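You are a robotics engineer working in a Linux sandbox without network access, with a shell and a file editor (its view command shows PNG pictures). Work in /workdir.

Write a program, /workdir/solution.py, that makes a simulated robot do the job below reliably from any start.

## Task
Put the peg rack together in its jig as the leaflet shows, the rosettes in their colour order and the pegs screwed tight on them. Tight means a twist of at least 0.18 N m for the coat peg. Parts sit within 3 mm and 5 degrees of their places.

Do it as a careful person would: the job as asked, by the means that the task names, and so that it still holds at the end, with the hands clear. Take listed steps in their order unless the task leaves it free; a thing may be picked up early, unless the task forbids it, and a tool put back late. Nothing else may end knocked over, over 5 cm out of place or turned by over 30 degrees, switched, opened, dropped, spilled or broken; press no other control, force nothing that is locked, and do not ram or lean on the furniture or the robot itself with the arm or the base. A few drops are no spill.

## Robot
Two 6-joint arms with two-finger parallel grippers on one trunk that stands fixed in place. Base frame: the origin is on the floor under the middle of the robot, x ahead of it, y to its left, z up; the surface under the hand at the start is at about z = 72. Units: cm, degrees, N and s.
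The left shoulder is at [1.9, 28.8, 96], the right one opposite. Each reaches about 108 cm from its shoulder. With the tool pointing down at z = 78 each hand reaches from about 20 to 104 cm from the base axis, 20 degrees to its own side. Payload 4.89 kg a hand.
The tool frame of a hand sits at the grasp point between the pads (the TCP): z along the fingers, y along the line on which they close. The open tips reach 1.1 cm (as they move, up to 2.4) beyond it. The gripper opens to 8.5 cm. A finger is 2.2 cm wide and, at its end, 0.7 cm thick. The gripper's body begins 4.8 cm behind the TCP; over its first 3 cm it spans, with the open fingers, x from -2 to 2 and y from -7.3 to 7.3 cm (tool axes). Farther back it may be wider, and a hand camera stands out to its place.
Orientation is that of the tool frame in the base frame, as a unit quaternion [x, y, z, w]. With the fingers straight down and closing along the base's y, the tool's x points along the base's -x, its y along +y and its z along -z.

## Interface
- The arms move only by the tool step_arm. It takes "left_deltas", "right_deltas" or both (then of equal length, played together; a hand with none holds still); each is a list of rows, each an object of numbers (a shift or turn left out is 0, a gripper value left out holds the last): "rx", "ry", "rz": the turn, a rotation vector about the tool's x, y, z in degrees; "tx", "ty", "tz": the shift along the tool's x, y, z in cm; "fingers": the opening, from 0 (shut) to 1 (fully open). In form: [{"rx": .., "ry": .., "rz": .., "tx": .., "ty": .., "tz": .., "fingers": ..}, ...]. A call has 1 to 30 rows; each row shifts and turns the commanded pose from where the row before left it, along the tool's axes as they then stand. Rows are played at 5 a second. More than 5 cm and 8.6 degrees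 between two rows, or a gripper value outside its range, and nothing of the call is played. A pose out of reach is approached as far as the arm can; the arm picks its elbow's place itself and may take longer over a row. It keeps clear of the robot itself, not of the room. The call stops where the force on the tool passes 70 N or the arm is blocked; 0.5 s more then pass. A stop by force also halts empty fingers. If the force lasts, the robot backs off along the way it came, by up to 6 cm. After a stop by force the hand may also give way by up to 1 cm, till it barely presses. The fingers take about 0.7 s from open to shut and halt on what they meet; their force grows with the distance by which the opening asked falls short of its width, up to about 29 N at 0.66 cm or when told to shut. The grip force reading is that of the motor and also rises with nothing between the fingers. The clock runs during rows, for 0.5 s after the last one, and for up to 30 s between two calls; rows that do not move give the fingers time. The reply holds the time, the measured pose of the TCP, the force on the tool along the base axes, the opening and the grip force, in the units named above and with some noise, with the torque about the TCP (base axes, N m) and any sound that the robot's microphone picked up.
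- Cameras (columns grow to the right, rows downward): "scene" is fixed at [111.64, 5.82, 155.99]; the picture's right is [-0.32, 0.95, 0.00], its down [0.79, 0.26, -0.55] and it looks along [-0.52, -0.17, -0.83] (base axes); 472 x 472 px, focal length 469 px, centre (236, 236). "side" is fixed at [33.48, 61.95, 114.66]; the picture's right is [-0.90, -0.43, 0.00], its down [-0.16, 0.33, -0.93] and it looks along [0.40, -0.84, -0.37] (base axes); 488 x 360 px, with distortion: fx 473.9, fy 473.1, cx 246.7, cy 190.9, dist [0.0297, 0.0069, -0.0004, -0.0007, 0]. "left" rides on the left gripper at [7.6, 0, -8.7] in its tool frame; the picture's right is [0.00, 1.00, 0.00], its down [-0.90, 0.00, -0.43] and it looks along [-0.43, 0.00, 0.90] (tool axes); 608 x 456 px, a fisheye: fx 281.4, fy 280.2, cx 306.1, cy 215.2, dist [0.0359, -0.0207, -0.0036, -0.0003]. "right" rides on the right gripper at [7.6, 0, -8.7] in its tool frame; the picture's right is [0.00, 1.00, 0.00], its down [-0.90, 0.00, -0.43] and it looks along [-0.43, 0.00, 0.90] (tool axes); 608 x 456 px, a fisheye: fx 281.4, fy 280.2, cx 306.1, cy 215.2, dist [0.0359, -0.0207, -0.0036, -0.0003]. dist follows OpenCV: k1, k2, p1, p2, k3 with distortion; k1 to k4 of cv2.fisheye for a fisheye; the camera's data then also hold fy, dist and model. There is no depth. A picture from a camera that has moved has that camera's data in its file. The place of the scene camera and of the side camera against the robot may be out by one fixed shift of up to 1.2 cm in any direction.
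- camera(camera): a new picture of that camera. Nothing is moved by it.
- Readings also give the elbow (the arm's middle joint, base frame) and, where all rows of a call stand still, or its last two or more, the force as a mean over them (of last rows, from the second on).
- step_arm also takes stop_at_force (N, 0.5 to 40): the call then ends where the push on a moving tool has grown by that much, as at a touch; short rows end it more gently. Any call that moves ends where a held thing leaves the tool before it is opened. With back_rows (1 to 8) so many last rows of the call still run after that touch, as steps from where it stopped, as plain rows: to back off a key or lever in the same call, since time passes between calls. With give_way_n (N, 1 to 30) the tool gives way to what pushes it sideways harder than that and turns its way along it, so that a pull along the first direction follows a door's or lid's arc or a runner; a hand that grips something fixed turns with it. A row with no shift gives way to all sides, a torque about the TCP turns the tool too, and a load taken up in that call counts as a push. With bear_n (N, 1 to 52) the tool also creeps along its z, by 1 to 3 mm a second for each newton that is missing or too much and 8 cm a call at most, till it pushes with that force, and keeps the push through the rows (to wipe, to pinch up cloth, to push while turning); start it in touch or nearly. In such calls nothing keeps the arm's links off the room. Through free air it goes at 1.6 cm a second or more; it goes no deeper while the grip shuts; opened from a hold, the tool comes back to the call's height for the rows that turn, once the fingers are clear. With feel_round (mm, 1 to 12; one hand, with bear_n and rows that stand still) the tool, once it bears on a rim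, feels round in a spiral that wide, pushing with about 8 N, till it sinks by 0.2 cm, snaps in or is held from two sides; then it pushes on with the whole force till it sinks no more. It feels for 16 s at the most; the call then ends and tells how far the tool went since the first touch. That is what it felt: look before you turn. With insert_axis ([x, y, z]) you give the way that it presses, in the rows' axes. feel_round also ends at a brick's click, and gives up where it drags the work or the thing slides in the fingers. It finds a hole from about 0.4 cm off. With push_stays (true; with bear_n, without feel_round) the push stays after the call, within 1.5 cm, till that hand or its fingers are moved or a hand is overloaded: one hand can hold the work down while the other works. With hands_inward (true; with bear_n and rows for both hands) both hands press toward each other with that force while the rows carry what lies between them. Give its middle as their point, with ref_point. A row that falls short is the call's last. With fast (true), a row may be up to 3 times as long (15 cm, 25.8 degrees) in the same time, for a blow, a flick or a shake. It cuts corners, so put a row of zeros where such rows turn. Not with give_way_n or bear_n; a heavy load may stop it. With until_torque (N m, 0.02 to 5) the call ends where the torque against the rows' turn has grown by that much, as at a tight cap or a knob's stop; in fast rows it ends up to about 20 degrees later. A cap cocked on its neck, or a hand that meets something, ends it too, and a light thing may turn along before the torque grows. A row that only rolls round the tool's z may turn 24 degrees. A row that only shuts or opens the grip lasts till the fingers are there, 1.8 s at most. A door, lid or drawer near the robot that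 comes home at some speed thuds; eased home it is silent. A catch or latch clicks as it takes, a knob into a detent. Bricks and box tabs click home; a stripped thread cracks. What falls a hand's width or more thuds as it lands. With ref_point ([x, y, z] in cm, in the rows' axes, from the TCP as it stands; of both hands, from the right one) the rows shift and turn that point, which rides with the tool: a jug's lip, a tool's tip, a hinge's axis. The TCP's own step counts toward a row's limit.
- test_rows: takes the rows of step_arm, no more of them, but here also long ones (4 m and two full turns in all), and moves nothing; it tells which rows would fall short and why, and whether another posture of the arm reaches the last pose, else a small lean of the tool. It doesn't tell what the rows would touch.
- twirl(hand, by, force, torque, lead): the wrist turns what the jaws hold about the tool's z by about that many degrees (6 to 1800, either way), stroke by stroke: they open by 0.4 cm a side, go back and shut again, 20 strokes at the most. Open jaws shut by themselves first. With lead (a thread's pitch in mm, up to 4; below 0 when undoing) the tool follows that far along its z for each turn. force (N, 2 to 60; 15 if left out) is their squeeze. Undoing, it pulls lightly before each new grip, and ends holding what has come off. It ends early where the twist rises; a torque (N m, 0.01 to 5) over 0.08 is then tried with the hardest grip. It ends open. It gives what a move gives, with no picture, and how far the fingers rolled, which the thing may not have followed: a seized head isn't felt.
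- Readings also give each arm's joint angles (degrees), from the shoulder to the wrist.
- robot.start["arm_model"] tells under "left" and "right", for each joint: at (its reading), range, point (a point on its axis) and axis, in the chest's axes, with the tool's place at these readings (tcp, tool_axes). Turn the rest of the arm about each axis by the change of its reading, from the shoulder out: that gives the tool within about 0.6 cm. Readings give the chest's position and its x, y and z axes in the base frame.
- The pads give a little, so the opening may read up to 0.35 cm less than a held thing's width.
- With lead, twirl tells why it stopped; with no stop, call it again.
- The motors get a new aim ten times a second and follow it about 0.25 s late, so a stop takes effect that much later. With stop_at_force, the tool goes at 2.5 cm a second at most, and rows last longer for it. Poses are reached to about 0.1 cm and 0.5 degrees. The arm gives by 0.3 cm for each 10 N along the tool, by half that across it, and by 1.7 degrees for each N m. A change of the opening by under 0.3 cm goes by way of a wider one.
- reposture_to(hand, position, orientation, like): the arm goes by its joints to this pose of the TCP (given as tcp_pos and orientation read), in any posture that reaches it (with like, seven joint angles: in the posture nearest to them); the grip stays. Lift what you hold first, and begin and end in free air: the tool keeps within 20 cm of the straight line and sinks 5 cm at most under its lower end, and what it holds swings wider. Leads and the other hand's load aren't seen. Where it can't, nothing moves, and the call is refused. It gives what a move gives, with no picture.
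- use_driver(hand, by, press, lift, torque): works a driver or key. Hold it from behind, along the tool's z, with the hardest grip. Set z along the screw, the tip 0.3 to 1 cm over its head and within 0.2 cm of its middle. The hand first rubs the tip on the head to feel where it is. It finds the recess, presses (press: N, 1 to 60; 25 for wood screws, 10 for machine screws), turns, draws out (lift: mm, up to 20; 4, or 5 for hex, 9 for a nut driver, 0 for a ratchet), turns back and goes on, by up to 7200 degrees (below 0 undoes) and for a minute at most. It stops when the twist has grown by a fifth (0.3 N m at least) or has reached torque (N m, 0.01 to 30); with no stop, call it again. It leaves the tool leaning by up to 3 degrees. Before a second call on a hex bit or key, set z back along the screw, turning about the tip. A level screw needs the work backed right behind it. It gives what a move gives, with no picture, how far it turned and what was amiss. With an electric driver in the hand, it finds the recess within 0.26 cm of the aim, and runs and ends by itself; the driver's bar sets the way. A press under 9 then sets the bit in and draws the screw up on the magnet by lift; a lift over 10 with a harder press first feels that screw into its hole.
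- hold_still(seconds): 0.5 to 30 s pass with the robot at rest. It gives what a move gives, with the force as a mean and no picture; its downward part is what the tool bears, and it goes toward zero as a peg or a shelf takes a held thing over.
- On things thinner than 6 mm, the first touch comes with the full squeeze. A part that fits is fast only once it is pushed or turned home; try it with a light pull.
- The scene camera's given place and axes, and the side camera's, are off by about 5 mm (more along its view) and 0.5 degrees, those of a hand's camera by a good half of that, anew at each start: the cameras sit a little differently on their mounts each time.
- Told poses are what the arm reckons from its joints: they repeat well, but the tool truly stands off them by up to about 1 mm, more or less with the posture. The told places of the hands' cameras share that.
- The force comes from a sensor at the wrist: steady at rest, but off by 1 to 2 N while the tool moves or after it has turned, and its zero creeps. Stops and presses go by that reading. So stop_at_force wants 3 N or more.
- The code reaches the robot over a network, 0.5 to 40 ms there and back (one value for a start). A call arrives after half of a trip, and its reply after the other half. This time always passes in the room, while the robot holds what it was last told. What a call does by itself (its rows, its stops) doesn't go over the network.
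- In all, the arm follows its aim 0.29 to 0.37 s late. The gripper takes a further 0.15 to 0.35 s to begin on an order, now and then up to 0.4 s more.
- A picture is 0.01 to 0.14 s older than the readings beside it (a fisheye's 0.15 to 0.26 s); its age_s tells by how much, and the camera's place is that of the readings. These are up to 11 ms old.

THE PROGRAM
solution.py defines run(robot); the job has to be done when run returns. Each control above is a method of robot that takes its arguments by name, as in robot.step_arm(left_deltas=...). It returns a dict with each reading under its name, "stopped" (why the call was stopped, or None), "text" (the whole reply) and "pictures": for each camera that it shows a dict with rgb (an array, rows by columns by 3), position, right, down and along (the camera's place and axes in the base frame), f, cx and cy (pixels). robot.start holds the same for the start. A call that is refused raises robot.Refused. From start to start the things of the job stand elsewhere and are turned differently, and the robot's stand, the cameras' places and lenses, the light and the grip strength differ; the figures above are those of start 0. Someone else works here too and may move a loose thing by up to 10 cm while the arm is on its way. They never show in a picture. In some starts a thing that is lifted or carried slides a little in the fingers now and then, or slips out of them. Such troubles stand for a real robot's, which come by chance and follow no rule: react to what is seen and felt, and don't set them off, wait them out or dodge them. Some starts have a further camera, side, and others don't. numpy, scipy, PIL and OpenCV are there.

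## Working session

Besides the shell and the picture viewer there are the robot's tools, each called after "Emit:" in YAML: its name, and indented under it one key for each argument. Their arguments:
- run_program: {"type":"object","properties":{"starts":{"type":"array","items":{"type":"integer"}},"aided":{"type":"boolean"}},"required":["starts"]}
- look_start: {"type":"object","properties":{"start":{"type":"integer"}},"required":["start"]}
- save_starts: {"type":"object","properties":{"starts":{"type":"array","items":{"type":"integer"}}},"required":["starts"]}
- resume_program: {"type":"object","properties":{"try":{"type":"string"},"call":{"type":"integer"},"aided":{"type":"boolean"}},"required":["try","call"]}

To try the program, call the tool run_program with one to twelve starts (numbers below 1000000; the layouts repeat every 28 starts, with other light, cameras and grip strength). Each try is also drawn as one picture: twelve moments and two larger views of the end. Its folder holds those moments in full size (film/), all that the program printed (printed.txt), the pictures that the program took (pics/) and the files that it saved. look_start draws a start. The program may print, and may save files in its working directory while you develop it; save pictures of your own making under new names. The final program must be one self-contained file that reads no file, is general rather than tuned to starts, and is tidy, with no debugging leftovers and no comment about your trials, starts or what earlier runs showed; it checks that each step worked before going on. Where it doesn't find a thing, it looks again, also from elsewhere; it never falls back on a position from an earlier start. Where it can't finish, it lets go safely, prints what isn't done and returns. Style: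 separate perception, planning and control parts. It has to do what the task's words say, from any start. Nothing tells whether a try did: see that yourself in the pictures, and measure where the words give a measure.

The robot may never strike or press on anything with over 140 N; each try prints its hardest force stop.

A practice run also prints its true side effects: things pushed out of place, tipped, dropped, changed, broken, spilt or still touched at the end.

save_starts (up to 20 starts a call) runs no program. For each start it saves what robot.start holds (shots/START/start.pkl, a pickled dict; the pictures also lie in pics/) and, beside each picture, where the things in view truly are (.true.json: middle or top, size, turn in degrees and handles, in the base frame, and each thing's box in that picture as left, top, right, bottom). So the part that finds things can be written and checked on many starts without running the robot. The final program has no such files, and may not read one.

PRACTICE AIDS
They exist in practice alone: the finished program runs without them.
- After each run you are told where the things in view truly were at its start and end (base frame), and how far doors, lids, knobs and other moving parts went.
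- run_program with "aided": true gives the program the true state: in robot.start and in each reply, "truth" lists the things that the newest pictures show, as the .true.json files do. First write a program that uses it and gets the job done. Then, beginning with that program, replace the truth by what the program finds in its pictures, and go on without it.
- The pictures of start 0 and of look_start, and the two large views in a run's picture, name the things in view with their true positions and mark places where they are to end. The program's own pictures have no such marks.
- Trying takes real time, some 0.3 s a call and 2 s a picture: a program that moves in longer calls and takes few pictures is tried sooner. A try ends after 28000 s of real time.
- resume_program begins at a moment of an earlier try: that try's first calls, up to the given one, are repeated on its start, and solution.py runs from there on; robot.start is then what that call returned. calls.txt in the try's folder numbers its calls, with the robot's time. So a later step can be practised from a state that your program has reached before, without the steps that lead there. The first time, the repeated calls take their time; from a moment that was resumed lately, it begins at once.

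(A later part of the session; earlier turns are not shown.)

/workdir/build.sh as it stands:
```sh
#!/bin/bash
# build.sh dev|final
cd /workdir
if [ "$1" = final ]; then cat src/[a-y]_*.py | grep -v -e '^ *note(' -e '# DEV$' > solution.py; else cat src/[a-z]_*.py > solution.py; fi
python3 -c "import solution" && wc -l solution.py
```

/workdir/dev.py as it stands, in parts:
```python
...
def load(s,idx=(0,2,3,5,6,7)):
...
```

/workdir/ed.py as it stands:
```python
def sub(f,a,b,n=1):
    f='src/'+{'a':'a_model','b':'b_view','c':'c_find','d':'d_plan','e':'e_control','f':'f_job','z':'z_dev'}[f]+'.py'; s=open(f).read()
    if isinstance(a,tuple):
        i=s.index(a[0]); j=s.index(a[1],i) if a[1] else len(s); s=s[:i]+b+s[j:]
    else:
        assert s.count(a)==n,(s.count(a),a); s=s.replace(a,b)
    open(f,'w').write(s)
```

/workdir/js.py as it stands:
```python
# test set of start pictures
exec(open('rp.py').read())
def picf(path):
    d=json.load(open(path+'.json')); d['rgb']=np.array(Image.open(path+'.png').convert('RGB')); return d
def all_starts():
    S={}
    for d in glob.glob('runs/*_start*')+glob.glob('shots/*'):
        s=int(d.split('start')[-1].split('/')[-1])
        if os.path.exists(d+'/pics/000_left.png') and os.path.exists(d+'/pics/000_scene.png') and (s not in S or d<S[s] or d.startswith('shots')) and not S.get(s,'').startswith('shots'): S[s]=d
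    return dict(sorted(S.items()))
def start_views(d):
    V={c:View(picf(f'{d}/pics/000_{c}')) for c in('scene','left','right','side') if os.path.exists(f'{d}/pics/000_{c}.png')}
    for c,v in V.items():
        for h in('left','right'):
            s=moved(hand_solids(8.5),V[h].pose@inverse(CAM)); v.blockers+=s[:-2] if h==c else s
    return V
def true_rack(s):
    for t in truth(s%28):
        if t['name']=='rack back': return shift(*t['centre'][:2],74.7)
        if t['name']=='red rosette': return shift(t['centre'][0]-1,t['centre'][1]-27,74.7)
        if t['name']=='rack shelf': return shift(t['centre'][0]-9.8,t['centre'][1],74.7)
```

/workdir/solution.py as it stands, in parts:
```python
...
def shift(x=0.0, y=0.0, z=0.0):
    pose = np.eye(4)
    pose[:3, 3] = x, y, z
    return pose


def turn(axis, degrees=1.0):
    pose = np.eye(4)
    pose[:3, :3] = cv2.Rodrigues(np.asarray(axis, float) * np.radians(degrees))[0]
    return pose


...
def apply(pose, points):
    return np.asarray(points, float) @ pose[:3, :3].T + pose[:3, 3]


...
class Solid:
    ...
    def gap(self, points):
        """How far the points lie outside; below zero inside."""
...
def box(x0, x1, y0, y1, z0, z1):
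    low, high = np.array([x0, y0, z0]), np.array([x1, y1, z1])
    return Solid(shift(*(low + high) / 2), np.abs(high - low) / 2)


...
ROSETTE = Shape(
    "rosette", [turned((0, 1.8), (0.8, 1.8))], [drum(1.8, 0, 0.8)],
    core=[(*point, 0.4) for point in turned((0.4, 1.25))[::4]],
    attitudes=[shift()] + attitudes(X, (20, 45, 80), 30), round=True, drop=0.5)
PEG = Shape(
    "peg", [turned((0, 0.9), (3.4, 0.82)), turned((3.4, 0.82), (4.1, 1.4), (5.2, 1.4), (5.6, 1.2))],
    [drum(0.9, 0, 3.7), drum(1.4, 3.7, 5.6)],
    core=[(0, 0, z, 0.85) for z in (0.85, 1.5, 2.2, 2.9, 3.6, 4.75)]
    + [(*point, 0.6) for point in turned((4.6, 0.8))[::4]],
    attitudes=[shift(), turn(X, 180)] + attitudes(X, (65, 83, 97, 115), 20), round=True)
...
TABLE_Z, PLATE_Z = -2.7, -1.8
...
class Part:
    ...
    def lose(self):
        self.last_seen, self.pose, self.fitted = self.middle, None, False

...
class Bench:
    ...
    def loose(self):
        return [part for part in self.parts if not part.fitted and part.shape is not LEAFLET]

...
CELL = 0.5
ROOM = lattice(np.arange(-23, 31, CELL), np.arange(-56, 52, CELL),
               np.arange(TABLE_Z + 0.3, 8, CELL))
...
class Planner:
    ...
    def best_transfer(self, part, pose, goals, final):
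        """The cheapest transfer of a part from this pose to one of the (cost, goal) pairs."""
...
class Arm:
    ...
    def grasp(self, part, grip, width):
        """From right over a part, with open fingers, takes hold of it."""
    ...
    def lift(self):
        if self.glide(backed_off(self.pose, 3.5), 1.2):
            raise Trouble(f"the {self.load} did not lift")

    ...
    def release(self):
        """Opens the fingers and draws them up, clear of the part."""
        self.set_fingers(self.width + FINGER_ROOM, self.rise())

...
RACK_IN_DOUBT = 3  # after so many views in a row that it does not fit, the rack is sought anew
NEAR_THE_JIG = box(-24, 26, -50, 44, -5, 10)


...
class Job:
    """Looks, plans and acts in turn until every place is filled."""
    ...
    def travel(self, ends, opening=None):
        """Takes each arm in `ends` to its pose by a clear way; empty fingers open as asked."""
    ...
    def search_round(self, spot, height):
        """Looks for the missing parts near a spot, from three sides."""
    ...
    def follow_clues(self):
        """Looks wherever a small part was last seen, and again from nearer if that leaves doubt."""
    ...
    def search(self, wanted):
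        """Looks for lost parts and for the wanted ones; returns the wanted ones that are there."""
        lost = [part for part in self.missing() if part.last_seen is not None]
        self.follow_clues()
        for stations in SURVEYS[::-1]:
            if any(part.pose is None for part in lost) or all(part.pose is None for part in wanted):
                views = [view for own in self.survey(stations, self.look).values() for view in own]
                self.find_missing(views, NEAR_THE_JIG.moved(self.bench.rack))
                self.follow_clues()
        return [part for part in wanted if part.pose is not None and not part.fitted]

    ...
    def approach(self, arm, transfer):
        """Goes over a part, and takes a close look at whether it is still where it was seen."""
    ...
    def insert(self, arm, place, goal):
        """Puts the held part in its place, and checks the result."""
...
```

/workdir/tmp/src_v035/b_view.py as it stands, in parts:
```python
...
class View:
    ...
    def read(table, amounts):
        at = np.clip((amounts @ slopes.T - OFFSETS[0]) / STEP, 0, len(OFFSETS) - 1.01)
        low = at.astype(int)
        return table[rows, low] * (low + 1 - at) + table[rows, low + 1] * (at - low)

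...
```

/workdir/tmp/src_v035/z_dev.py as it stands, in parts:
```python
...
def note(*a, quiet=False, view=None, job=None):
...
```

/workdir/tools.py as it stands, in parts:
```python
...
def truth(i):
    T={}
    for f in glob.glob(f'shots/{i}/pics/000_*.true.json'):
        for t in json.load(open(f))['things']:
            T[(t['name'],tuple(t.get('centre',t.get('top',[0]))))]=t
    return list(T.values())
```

View /workdir/tmp/o.png

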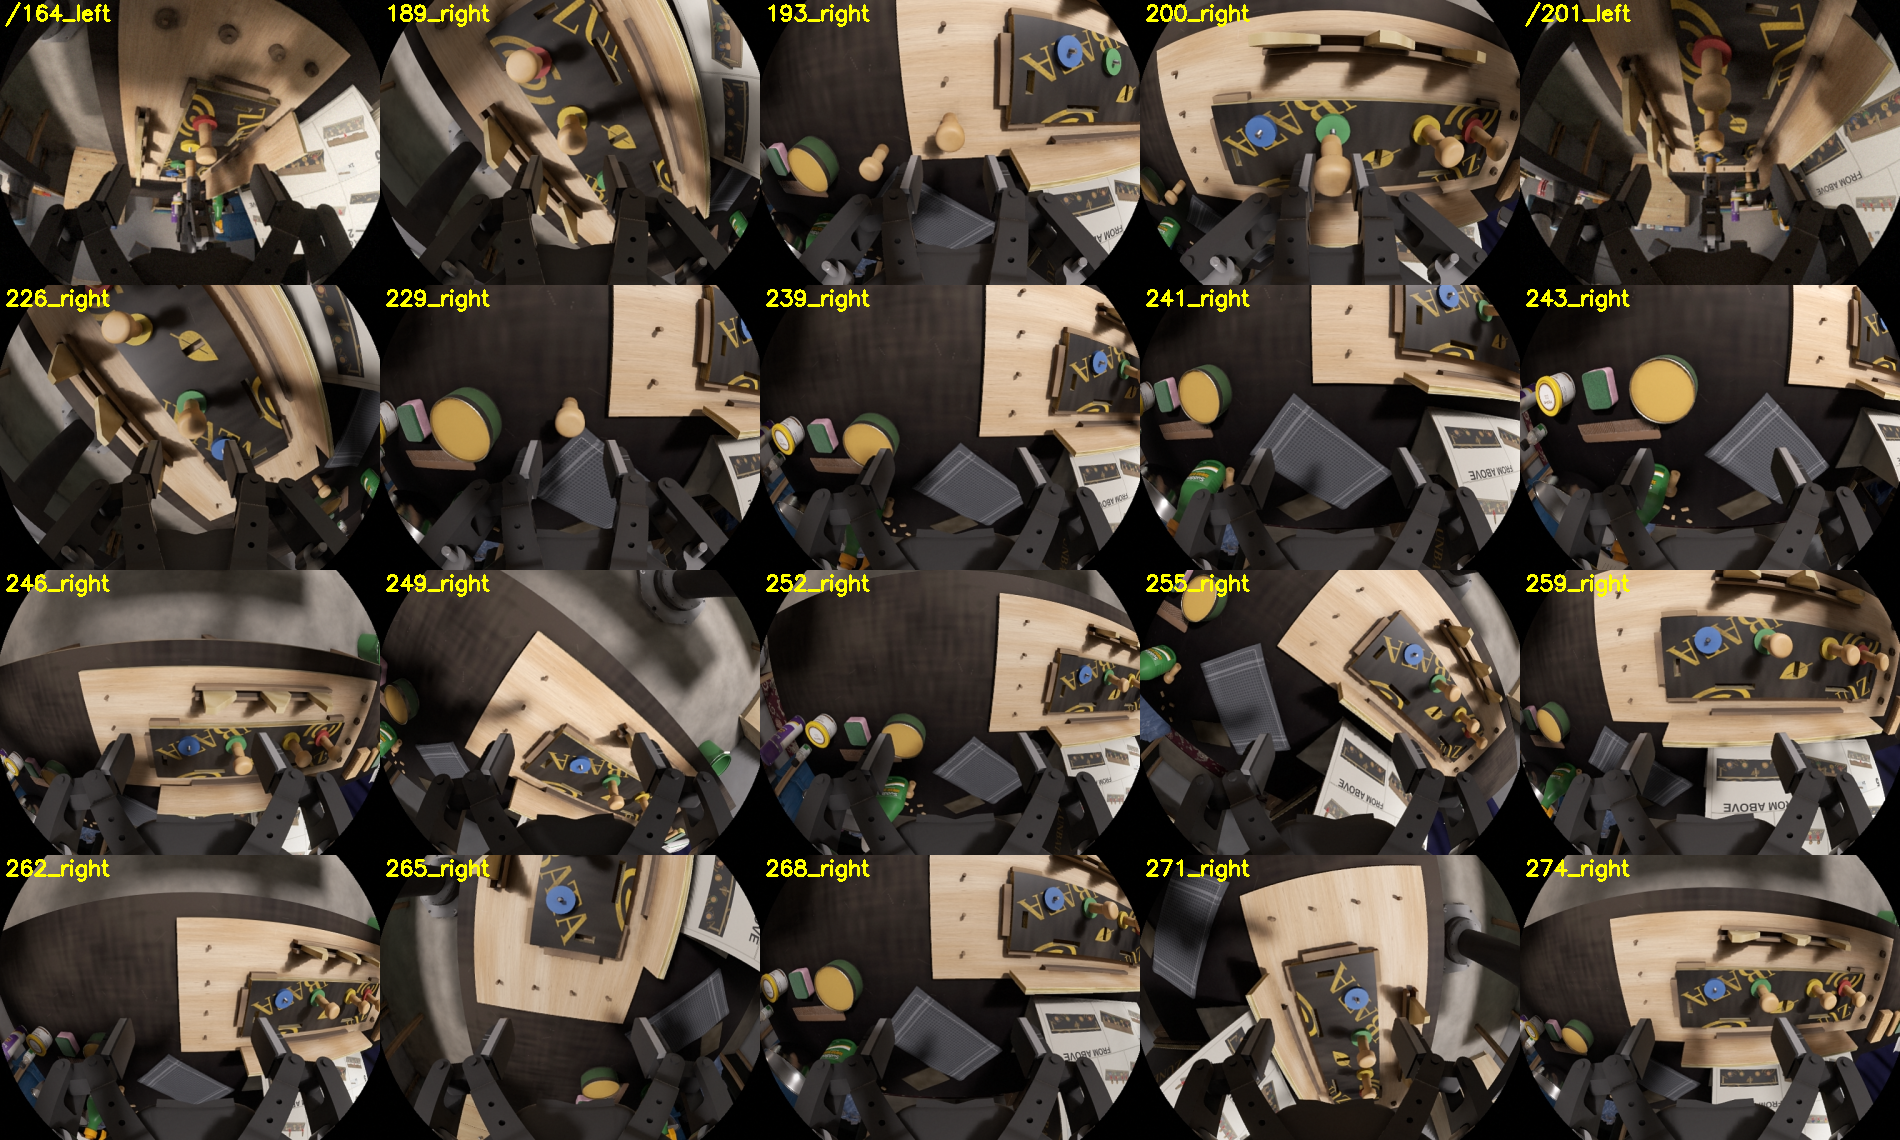

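```bash
cd /workdir && cat drop.py | head -50; cat > tmp/e.py <<'E'
exec(open('js.py').read())
from collections import defaultdict
R=defaultdict(list)
for d in glob.glob('shots/*'):
    s=int(d[6:]); T=true_rack(s)
    for t in truth(s):
        if 'centre' in t and not any(k in t['name'] for k in('rosette','bracket','rack s','rack b','rack j')): R[t['name']].append(np.r_[np.array(t['centre'])-T[:3,3],t.get('size',[0,0,0])])
for k,v in R.items(): v=np.array(v); print(k,len(v),v[:,:3].min(0).round(0),v[:,:3].max(0).round(0),v[0,3:])
E
python tmp/e.py; grep -n "ROOM" src/*.py | grep -v FINGER_ROOM
```

```text
# ---- practice: the fingers open once on the way ----
DROPS = WHICH
_travel, _play, _pick, _fill = Job.travel, Body.play, Arm.grasp, Job.fill
def _rng(body): return DEV.setdefault("rng", np.random.default_rng(int(body.robot.start["pictures"]["scene"]["rgb"].sum())))
def _due(part): return DROPS.get(part.shape.name, 0) > 0 and part not in DEV.setdefault("dropped", [])
def _arm(arm, part, at): DROPS[part.shape.name] -= 1; DEV["dropped"].append(part); DEV["drop"] = (arm.hand, at)
def travel(self, ends, opening=None):
    for arm in ends:
        if arm.load and distance(arm.pose, ends[arm]) > 3 and _due(arm.load): _arm(arm, arm.load, _rng(self.body).random())
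    return _travel(self, ends, opening)
def pick(self, part, grip, width):
    if _due(part) and _rng(self.body).random() < .35: _arm(self, part, None)
    return _pick(self, part, grip, width)
def play(self, rows, **k):
    if DEV.get("drop") and self.arms[DEV["drop"][0]].load:
        hand, at = DEV.pop("drop"); R = rows[hand]; i = 1 if at is None else int(at * max(1, len(R) - 4))
        R[i]["fingers"] = (self.arms[hand].width + .8) / 8.5; R[:] = R[:i + 3] + [{"tx": 0.001} for _ in range(4)]; R[-2]["fingers"] = 0
        note("DROP", self.arms[hand].load, "lift" if at is None else i, len(R))
    return _play(self, rows, **k)
def fill(self, place):
    try:
        if place.shape.name not in DROPS: raise Trouble("")
        _fill(self, place)
    except Trouble as t: str(t) and print("SKIP", t); self.places.remove(place)
Job.travel, Body.play, Arm.grasp, Job.fill = travel, play, pick, fill
coat peg 192 [-19. -41.  -2.] [20. -2.  1.] [2.8 2.8 5.6]
sanding block 36 [12. 40. -1.] [12. 40. -1.] [11.   6.2  3. ]
small scrubbing brush 29 [11. 47. -1.] [11. 47. -1.] [9.5 3.6 3.4]
rack leaflet 3 [22.  6. 12.] [23. 12. 12.] [42.  15.5 28.3]
tin of wax 4 [ 12. -50.  -1.] [ 12. -50.  -1.] [9. 9. 4.]
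mist button 1 [35. 31. 22.] [35. 31. 22.] [0. 0. 0.]
pump head 2 [42. 31. 22.] [42. 31. 22.] [ 2.2  2.2 12.2]
sponge 4 [11. 55. -1.] [11. 55. -1.] [0. 0. 0.]
src/c_find.py:189:ROOM = lattice(np.arange(-23, 31, CELL), np.arange(-56, 52, CELL),
src/c_find.py:195:    within = area.gap(apply(bench.rack, ROOM)) < 0
src/c_find.py:196:    points = apply(bench.rack, ROOM[within])
src/c_find.py:211:        index = np.rint((apply(inverse(bench.rack), points) - ROOM[0, 0, 0]) / CELL).astype(int)
src/c_find.py:215:    spots = apply(bench.rack, ROOM[:, :, 0][cv2.dilate(cells.max(2), None) > 0.4]) * (1, 1, 0)
```

```bash
cd /workdir && python - <<'E'
import sys; sys.path.insert(0,'.')
from ed import sub
sub('c', "np.arange(-23, 31, CELL), np.arange(-56, 52, CELL)", "np.arange(-45, 31, CELL), np.arange(-68, 68, CELL)")
sub('c', "    within = area.gap(apply(bench.rack, ROOM)) < 0\n", "    within = np.broadcast_to(area.gap(apply(bench.rack, ROOM[:, :, :1])) < 0, ROOM.shape[:3])\n")
sub('f', """NEAR_THE_JIG = box(-24, 26, -50, 44, -5, 10)
""", """NEAR_THE_JIG = box(-23, 26, -50, 44, -5, 10)
OUTSKIRTS = ((-12, -52, 0), (-29, -42, 0), (-29, -14, 0), (-29, 14, 0), (-29, 42, 0), (-12, 52, 0))
""")
sub('f', """                self.follow_clues()
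        return [part for part in wanted""", """                self.follow_clues()
        for spot in apply(self.bench.rack, OUTSKIRTS):  # a round part may roll that far
            if wanted and all(part.pose is None and part.shape.round for part in wanted):
                self.search_round(spot, 14)
                self.follow_clues()
        return [part for part in wanted""")
E
cat > far.py <<'E'

# ---- practice: a round part is dropped far from the jig ----
_fill = Job.fill
def fill(self, place):
    rack = self.bench.rack
    if not DEV.get("far"):
        DEV["far"] = True
        k = {(83, -8): (PEG, -30, -36), (83, 2): (PEG, -29, -5), (68, 7): (PEG, -8, -57), (78, 2): (ROSETTE, -27, 30)}[int(rack[0, 3]), round(rack[1, 3])]
        choices = [self.planner.best_transfer(p, p.pose, [(0, rack @ shift(k[1], k[2], TABLE_Z))], False) for p in self.bench.loose() if p.shape is k[0]]
        t = min(choices, key=lambda c: c[0])[1]; arm = self.arms[t.hand]; old = t.part.middle
        self.approach(arm, t); arm.grasp(t.part, t.grip, t.width); arm.lift()
        self.travel({arm: shift(z=1.5) @ t.goal @ t.grip @ turn(Y, 25 * (k[0] is PEG))})
        arm.release(); t.part.lose(); t.part.last_seen = old
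        note("FAR", t.part, k[1:])
    if place.shape.round: _fill(self, place)
    else: self.places.remove(place)
Job.fill = fill
E
./build.sh dev && cat far.py >> solution.py
```

```text
2049 solution.py
```

Emit:
run_program:
  starts: [1056,1039,1053,1038]
  aided: true

```text
start 1056: the program ran to its end; ended at 763 s after 438 calls; force stops 0; side effects: pr peg0 on the floor; picture: runs/037_start1056/film.png
truly, at the start (base frame, cm): red rosette middle [84.5, 19.0, 74.3], turned -90.0 degrees; yellow rosette middle [72.5, 19.0, 74.3], turned -90.0 degrees; green rosette middle [90.5, 19.0, 74.3], turned -90.0 degrees; blue rosette middle [78.5, 19.0, 74.3], turned -90.0 degrees; shelf bracket middle [71.5, 1.0, 76.5], turned -90.0 degrees; shelf bracket middle [71.5, -8.0, 76.5], turned -90.0 degrees; shelf bracket middle [71.5, -17.0, 76.5], turned -90.0 degrees; rack shelf middle [93.3, -8.0, 77.1], turned -90.0 degrees; coat peg middle [72.2, -31.6, 75.7], turned -132.0 degrees; coat peg middle [88.6, -42.8, 73.2], turned -144.0 degrees; coat peg middle [70.5, -25.5, 75.7], turned 26.0 degrees; coat peg middle [90.5, -35.0, 75.7], turned -90.0 degrees
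truly, at the end (base frame, cm): red rosette middle [80.7, 5.5, 75.1], turned -89.0 degrees; yellow rosette middle [80.7, -2.5, 75.1], turned -90.0 degrees; green rosette middle [80.7, -13.5, 75.1], turned -90.0 degrees; blue rosette middle [80.7, -21.5, 75.1], turned -90.0 degrees; shelf bracket middle [71.5, 1.0, 76.5], turned -90.0 degrees; shelf bracket middle [71.5, -8.0, 76.5], turned -90.0 degrees; shelf bracket middle [71.5, -17.0, 76.5], turned -90.0 degrees; rack shelf middle [93.3, -8.0, 77.1], turned -90.0 degrees; coat peg middle [51.8, -51.7, 1.2], turned -146.0 degrees; coat peg middle [80.7, -13.5, 78.3], turned 90.0 degrees; coat peg middle [80.7, 5.5, 78.3], turned -21.0 degrees; coat peg middle [80.7, -2.5, 78.3], turned -105.0 degrees; sanding block middle [95.0, 31.5, 73.5], turned -2.0 degrees; small scrubbing brush middle [94.5, 39.3, 73.7], turned 2.0 degrees; tin of wax middle [95.5, -58.0, 74.0], turned -90.0 degrees; rack back middle [83.5, -8.0, 74.7], turned -90.0 degrees
A peg is screwed on with 0.28 N m.
A peg is screwed on with 0.28 N m.
A peg is screwed on with 0.28 N m.
Giving up: the peg could not be found.
Not done: peg, bracket, bracket, bracket, shelf.
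MB 426 cpu 123 clock 763.3 pics 155

start 1039: the program ran to its end; ended at 791 s after 442 calls; force stops 0; side effects: pr peg0 on the floor; picture: runs/037_start1039/film.png
truly, at the start (base frame, cm): red rosette middle [84.5, 29.0, 74.3], turned -90.0 degrees; yellow rosette middle [72.5, 29.0, 74.3], turned -90.0 degrees; green rosette middle [90.5, 29.0, 74.3], turned -90.0 degrees; blue rosette middle [78.5, 29.0, 74.3], turned -90.0 degrees; shelf bracket middle [71.5, 11.0, 76.5], turned -90.0 degrees; shelf bracket middle [71.5, 2.0, 76.5], turned -90.0 degrees; shelf bracket middle [71.5, -7.0, 76.5], turned -90.0 degrees; rack shelf middle [93.3, 2.0, 77.1], turned -90.0 degrees; coat peg middle [73.8, -18.3, 75.7], turned 55.0 degrees; coat peg middle [84.4, -30.9, 74.8], turned -131.0 degrees; coat peg middle [90.6, -26.9, 75.7], turned 60.0 degrees; coat peg middle [91.1, -36.0, 74.8], turned 67.0 degrees; rack jig middle [81.5, 2.0, 73.3], turned -90.0 degrees; rack back middle [83.5, 2.0, 74.7], turned -90.0 degrees
truly, at the end (base frame, cm): red rosette middle [80.9, 15.4, 75.1], turned -90.0 degrees; yellow rosette middle [80.8, 7.4, 75.1], turned -91.0 degrees; green rosette middle [80.8, -3.6, 75.1], turned -90.0 degrees; blue rosette middle [80.7, -11.7, 75.1], turned -90.0 degrees; shelf bracket middle [71.5, 10.9, 76.5], turned -90.0 degrees; shelf bracket middle [71.5, 1.9, 76.5], turned -90.0 degrees; shelf bracket middle [71.5, -7.1, 76.5], turned -90.0 degrees; rack shelf middle [93.3, 1.9, 77.1], turned -90.0 degrees; coat peg middle [34.8, -13.4, 1.2], turned 83.0 degrees; coat peg middle [80.8, 15.4, 78.3], turned -150.0 degrees; coat peg middle [80.8, 7.4, 78.3], turned 55.0 degrees; coat peg middle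 [80.7, -3.6, 78.3], turned 50.0 degrees; sanding block middle [95.0, 41.5, 73.5], turned -2.0 degrees; small scrubbing brush middle [94.5, 49.3, 73.7], turned 2.0 degrees; tin of wax middle [95.5, -48.0, 74.0], turned -90.0 degrees; rack back middle [83.5, 1.9, 74.7], turned -90.0 degrees
truly, parts that move: mist button slides from 0 (shut) to 5 (open) mm: -0 at the start, -0 to -0 on the way, -0 at the end; spray cleaner trigger turns from 0 (shut) to 20 (open) degrees: -0 at the start, -0 to -0 on the way, -0 at the end
Trouble: the peg slipped out of the fingers.
A peg is screwed on with 0.28 N m.
A peg is screwed on with 0.28 N m.
A peg is screwed on with 0.28 N m.
Giving up: the peg could not be found.
Not done: peg, bracket, bracket, bracket, shelf.
MB 437 cpu 137 clock 790.5 pics 157

start 1053: the program ran to its end; ended at 623 s after 325 calls; force stops 0; side effects: none; picture: runs/037_start1053/film.png
truly, at the start (base frame, cm): red rosette middle [69.5, 34.0, 74.3], turned -90.0 degrees; yellow rosette middle [57.5, 34.0, 74.3], turned -90.0 degrees; green rosette middle [75.5, 34.0, 74.3], turned -90.0 degrees; blue rosette middle [63.5, 34.0, 74.3], turned -90.0 degrees; shelf bracket middle [56.5, 16.0, 76.5], turned -90.0 degrees; shelf bracket middle [56.5, 7.0, 76.5], turned -90.0 degrees; shelf bracket middle [56.5, -2.0, 76.5], turned -90.0 degrees; rack shelf middle [78.3, 7.0, 77.1], turned -90.0 degrees; coat peg middle [53.3, -23.2, 75.7], turned 64.0 degrees; coat peg middle [60.7, -17.0, 75.7], turned 6.0 degrees; coat peg middle [56.0, -14.2, 75.7], turned 179.0 degrees; coat peg middle [76.0, -17.9, 75.7], turned 19.0 degrees; sanding block middle [80.0, 46.5, 73.5], turned -2.0 degrees; small scrubbing brush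 middle [79.5, 54.3, 73.7], turned 2.0 degrees; rack back middle [68.5, 7.0, 74.7], turned -90.0 degrees; rack leaflet middle [90.7, 16.3, 86.2], turned -88.0 degrees
truly, at the end (base frame, cm): red rosette middle [65.8, 20.6, 75.1], turned -90.0 degrees; yellow rosette middle [65.8, 12.5, 75.1], turned -91.0 degrees; green rosette middle [65.8, 1.5, 75.1], turned -90.0 degrees; blue rosette middle [65.8, -6.4, 75.1], turned -90.0 degrees; shelf bracket middle [56.5, 16.0, 76.5], turned -90.0 degrees; shelf bracket middle [56.5, 7.0, 76.5], turned -90.0 degrees; shelf bracket middle [56.5, -2.0, 76.5], turned -90.0 degrees; rack shelf middle [78.3, 7.0, 77.1], turned -90.0 degrees; coat peg middle [65.7, -6.5, 78.3], turned 51.0 degrees; coat peg middle [65.8, 12.5, 78.3], turned -9.0 degrees; coat peg middle [65.8, 20.5, 78.3], turned 164.0 degrees; coat peg middle [65.8, 1.5, 78.3], turned -24.0 degrees; sanding block middle [80.0, 46.5, 73.5], turned -2.0 degrees; small scrubbing brush middle [79.5, 54.3, 73.7], turned 2.0 degrees; tin of wax middle [80.5, -43.0, 74.0], turned -90.0 degrees; rack back middle [68.6, 7.0, 74.7], turned -90.0 degrees
A peg is screwed on with 0.28 N m.
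A peg is screwed on with 0.28 N m.
A peg is screwed on with 0.28 N m.
A peg is screwed on with 0.28 N m.
The rack is assembled.
MB 407 cpu 83 clock 623.5 pics 98

start 1038: the program ran to its end; ended at 427 s after 286 calls; force stops 0; side effects: pr yellow on the floor; picture: runs/037_start1038/film.png
truly, at the start (base frame, cm): red rosette middle [79.5, 29.0, 74.3], turned -90.0 degrees; yellow rosette middle [67.5, 29.0, 74.3], turned -90.0 degrees; green rosette middle [85.5, 29.0, 74.3], turned -90.0 degrees; blue rosette middle [73.5, 29.0, 74.3], turned -90.0 degrees; shelf bracket middle [66.5, 11.0, 76.5], turned -90.0 degrees; shelf bracket middle [66.5, 2.0, 76.5], turned -90.0 degrees; shelf bracket middle [66.5, -7.0, 76.5], turned -90.0 degrees; rack shelf middle [88.3, 2.0, 77.1], turned -90.0 degrees; coat peg middle [88.2, -28.7, 75.7], turned 81.0 degrees; coat peg middle [71.4, -27.6, 75.7], turned -56.0 degrees; coat peg middle [62.1, -26.8, 74.8], turned -109.0 degrees; coat peg middle [84.5, -39.1, 74.8], turned 42.0 degrees; sanding block middle [90.0, 41.5, 73.5], turned -2.0 degrees; small scrubbing brush middle [89.5, 49.3, 73.7], turned 2.0 degrees; rack back middle [78.5, 2.0, 74.7], turned -90.0 degrees; rack jig middle [76.5, 2.0, 73.3], turned -90.0 degrees
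truly, at the end (base frame, cm): red rosette middle [79.5, 29.0, 74.3], turned -90.0 degrees; yellow rosette middle [42.5, 14.4, 0.4], turned -111.0 degrees; green rosette middle [75.7, -3.5, 75.1], turned -90.0 degrees; blue rosette middle [75.8, -11.5, 75.1], turned -90.0 degrees; shelf bracket middle [66.5, 11.0, 76.5], turned -90.0 degrees; shelf bracket middle [66.5, 2.0, 76.5], turned -90.0 degrees; shelf bracket middle [66.5, -7.0, 76.5], turned -90.0 degrees; rack shelf middle [88.3, 2.0, 77.1], turned -90.0 degrees; coat peg middle [88.2, -28.7, 75.7], turned 81.0 degrees; coat peg middle [71.4, -27.6, 75.7], turned -56.0 degrees; coat peg middle [62.1, -26.8, 74.8], turned -109.0 degrees; coat peg middle [84.5, -39.1, 74.8], turned 42.0 degrees; sanding block middle [90.0, 41.5, 73.5], turned -2.0 degrees; small scrubbing brush middle [89.5, 49.3, 73.7], turned 2.0 degrees; tin of wax middle [90.5, -48.0, 74.0], turned -90.0 degrees; rack back middle [78.5, 2.0, 74.7], turned -90.0 degrees
truly, parts that move: mist button slides from 0 (shut) to 5 (open) mm: -0 at the start, -0 to -0 on the way, -0 at the end
Giving up: the rosette could not be found.
Not done: yellow rosette, red rosette, peg, peg, peg, peg, bracket, bracket, bracket, shelf.
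MB 405 cpu 98 clock 426.6 pics 136
```

```bash
cd /workdir && grep -h "FAR\|trouble" runs/037_*/notes.txt | cut -c1-120; python - <<'E'
import sys,pickle; sys.path.insert(0,'.')
L=pickle.load(open('runs/037_start1053/log.pkl','rb')); print({tuple(t['centre'])+(t['tilt'],) for e in L for t in e['truth'] or [] if 'coat' in t['name'] and t['centre'][1]<-30})
from ed import sub
sub('c', "np.arange(-45, 31, CELL)", "np.arange(-23, 31, CELL)")
sub('f', "OUTSKIRTS = ((-12, -52, 0), (-29, -42, 0), (-29, -14, 0), (-29, 14, 0), (-29, 42, 0), (-12, 52, 0))",
 "OUTSKIRTS = ((-8, -55, 0), (-10, 52, 0))  # the free table on either side of the jig")
E
./build.sh final; grep -cE "note\(|DEV|open\(|truth" solution.py; awk 'length>100' solution.py | wc -l; cp -r src tmp/src_v038; cp solution.py tmp/solution_v038.py
```

```text
[31 p12 94s] FAR yellow rosette (-27, 30)
[31 p12 92s] FAR peg (-29, -5)
[167 p60 299s] trouble the peg slipped out of the fingers
[31 p12 91s] FAR peg (-8, -57)
[31 p12 90s] FAR peg (-30, -36)
{(60.3, -50.5, 73.2, 82)}
1979 solution.py
0
0
```

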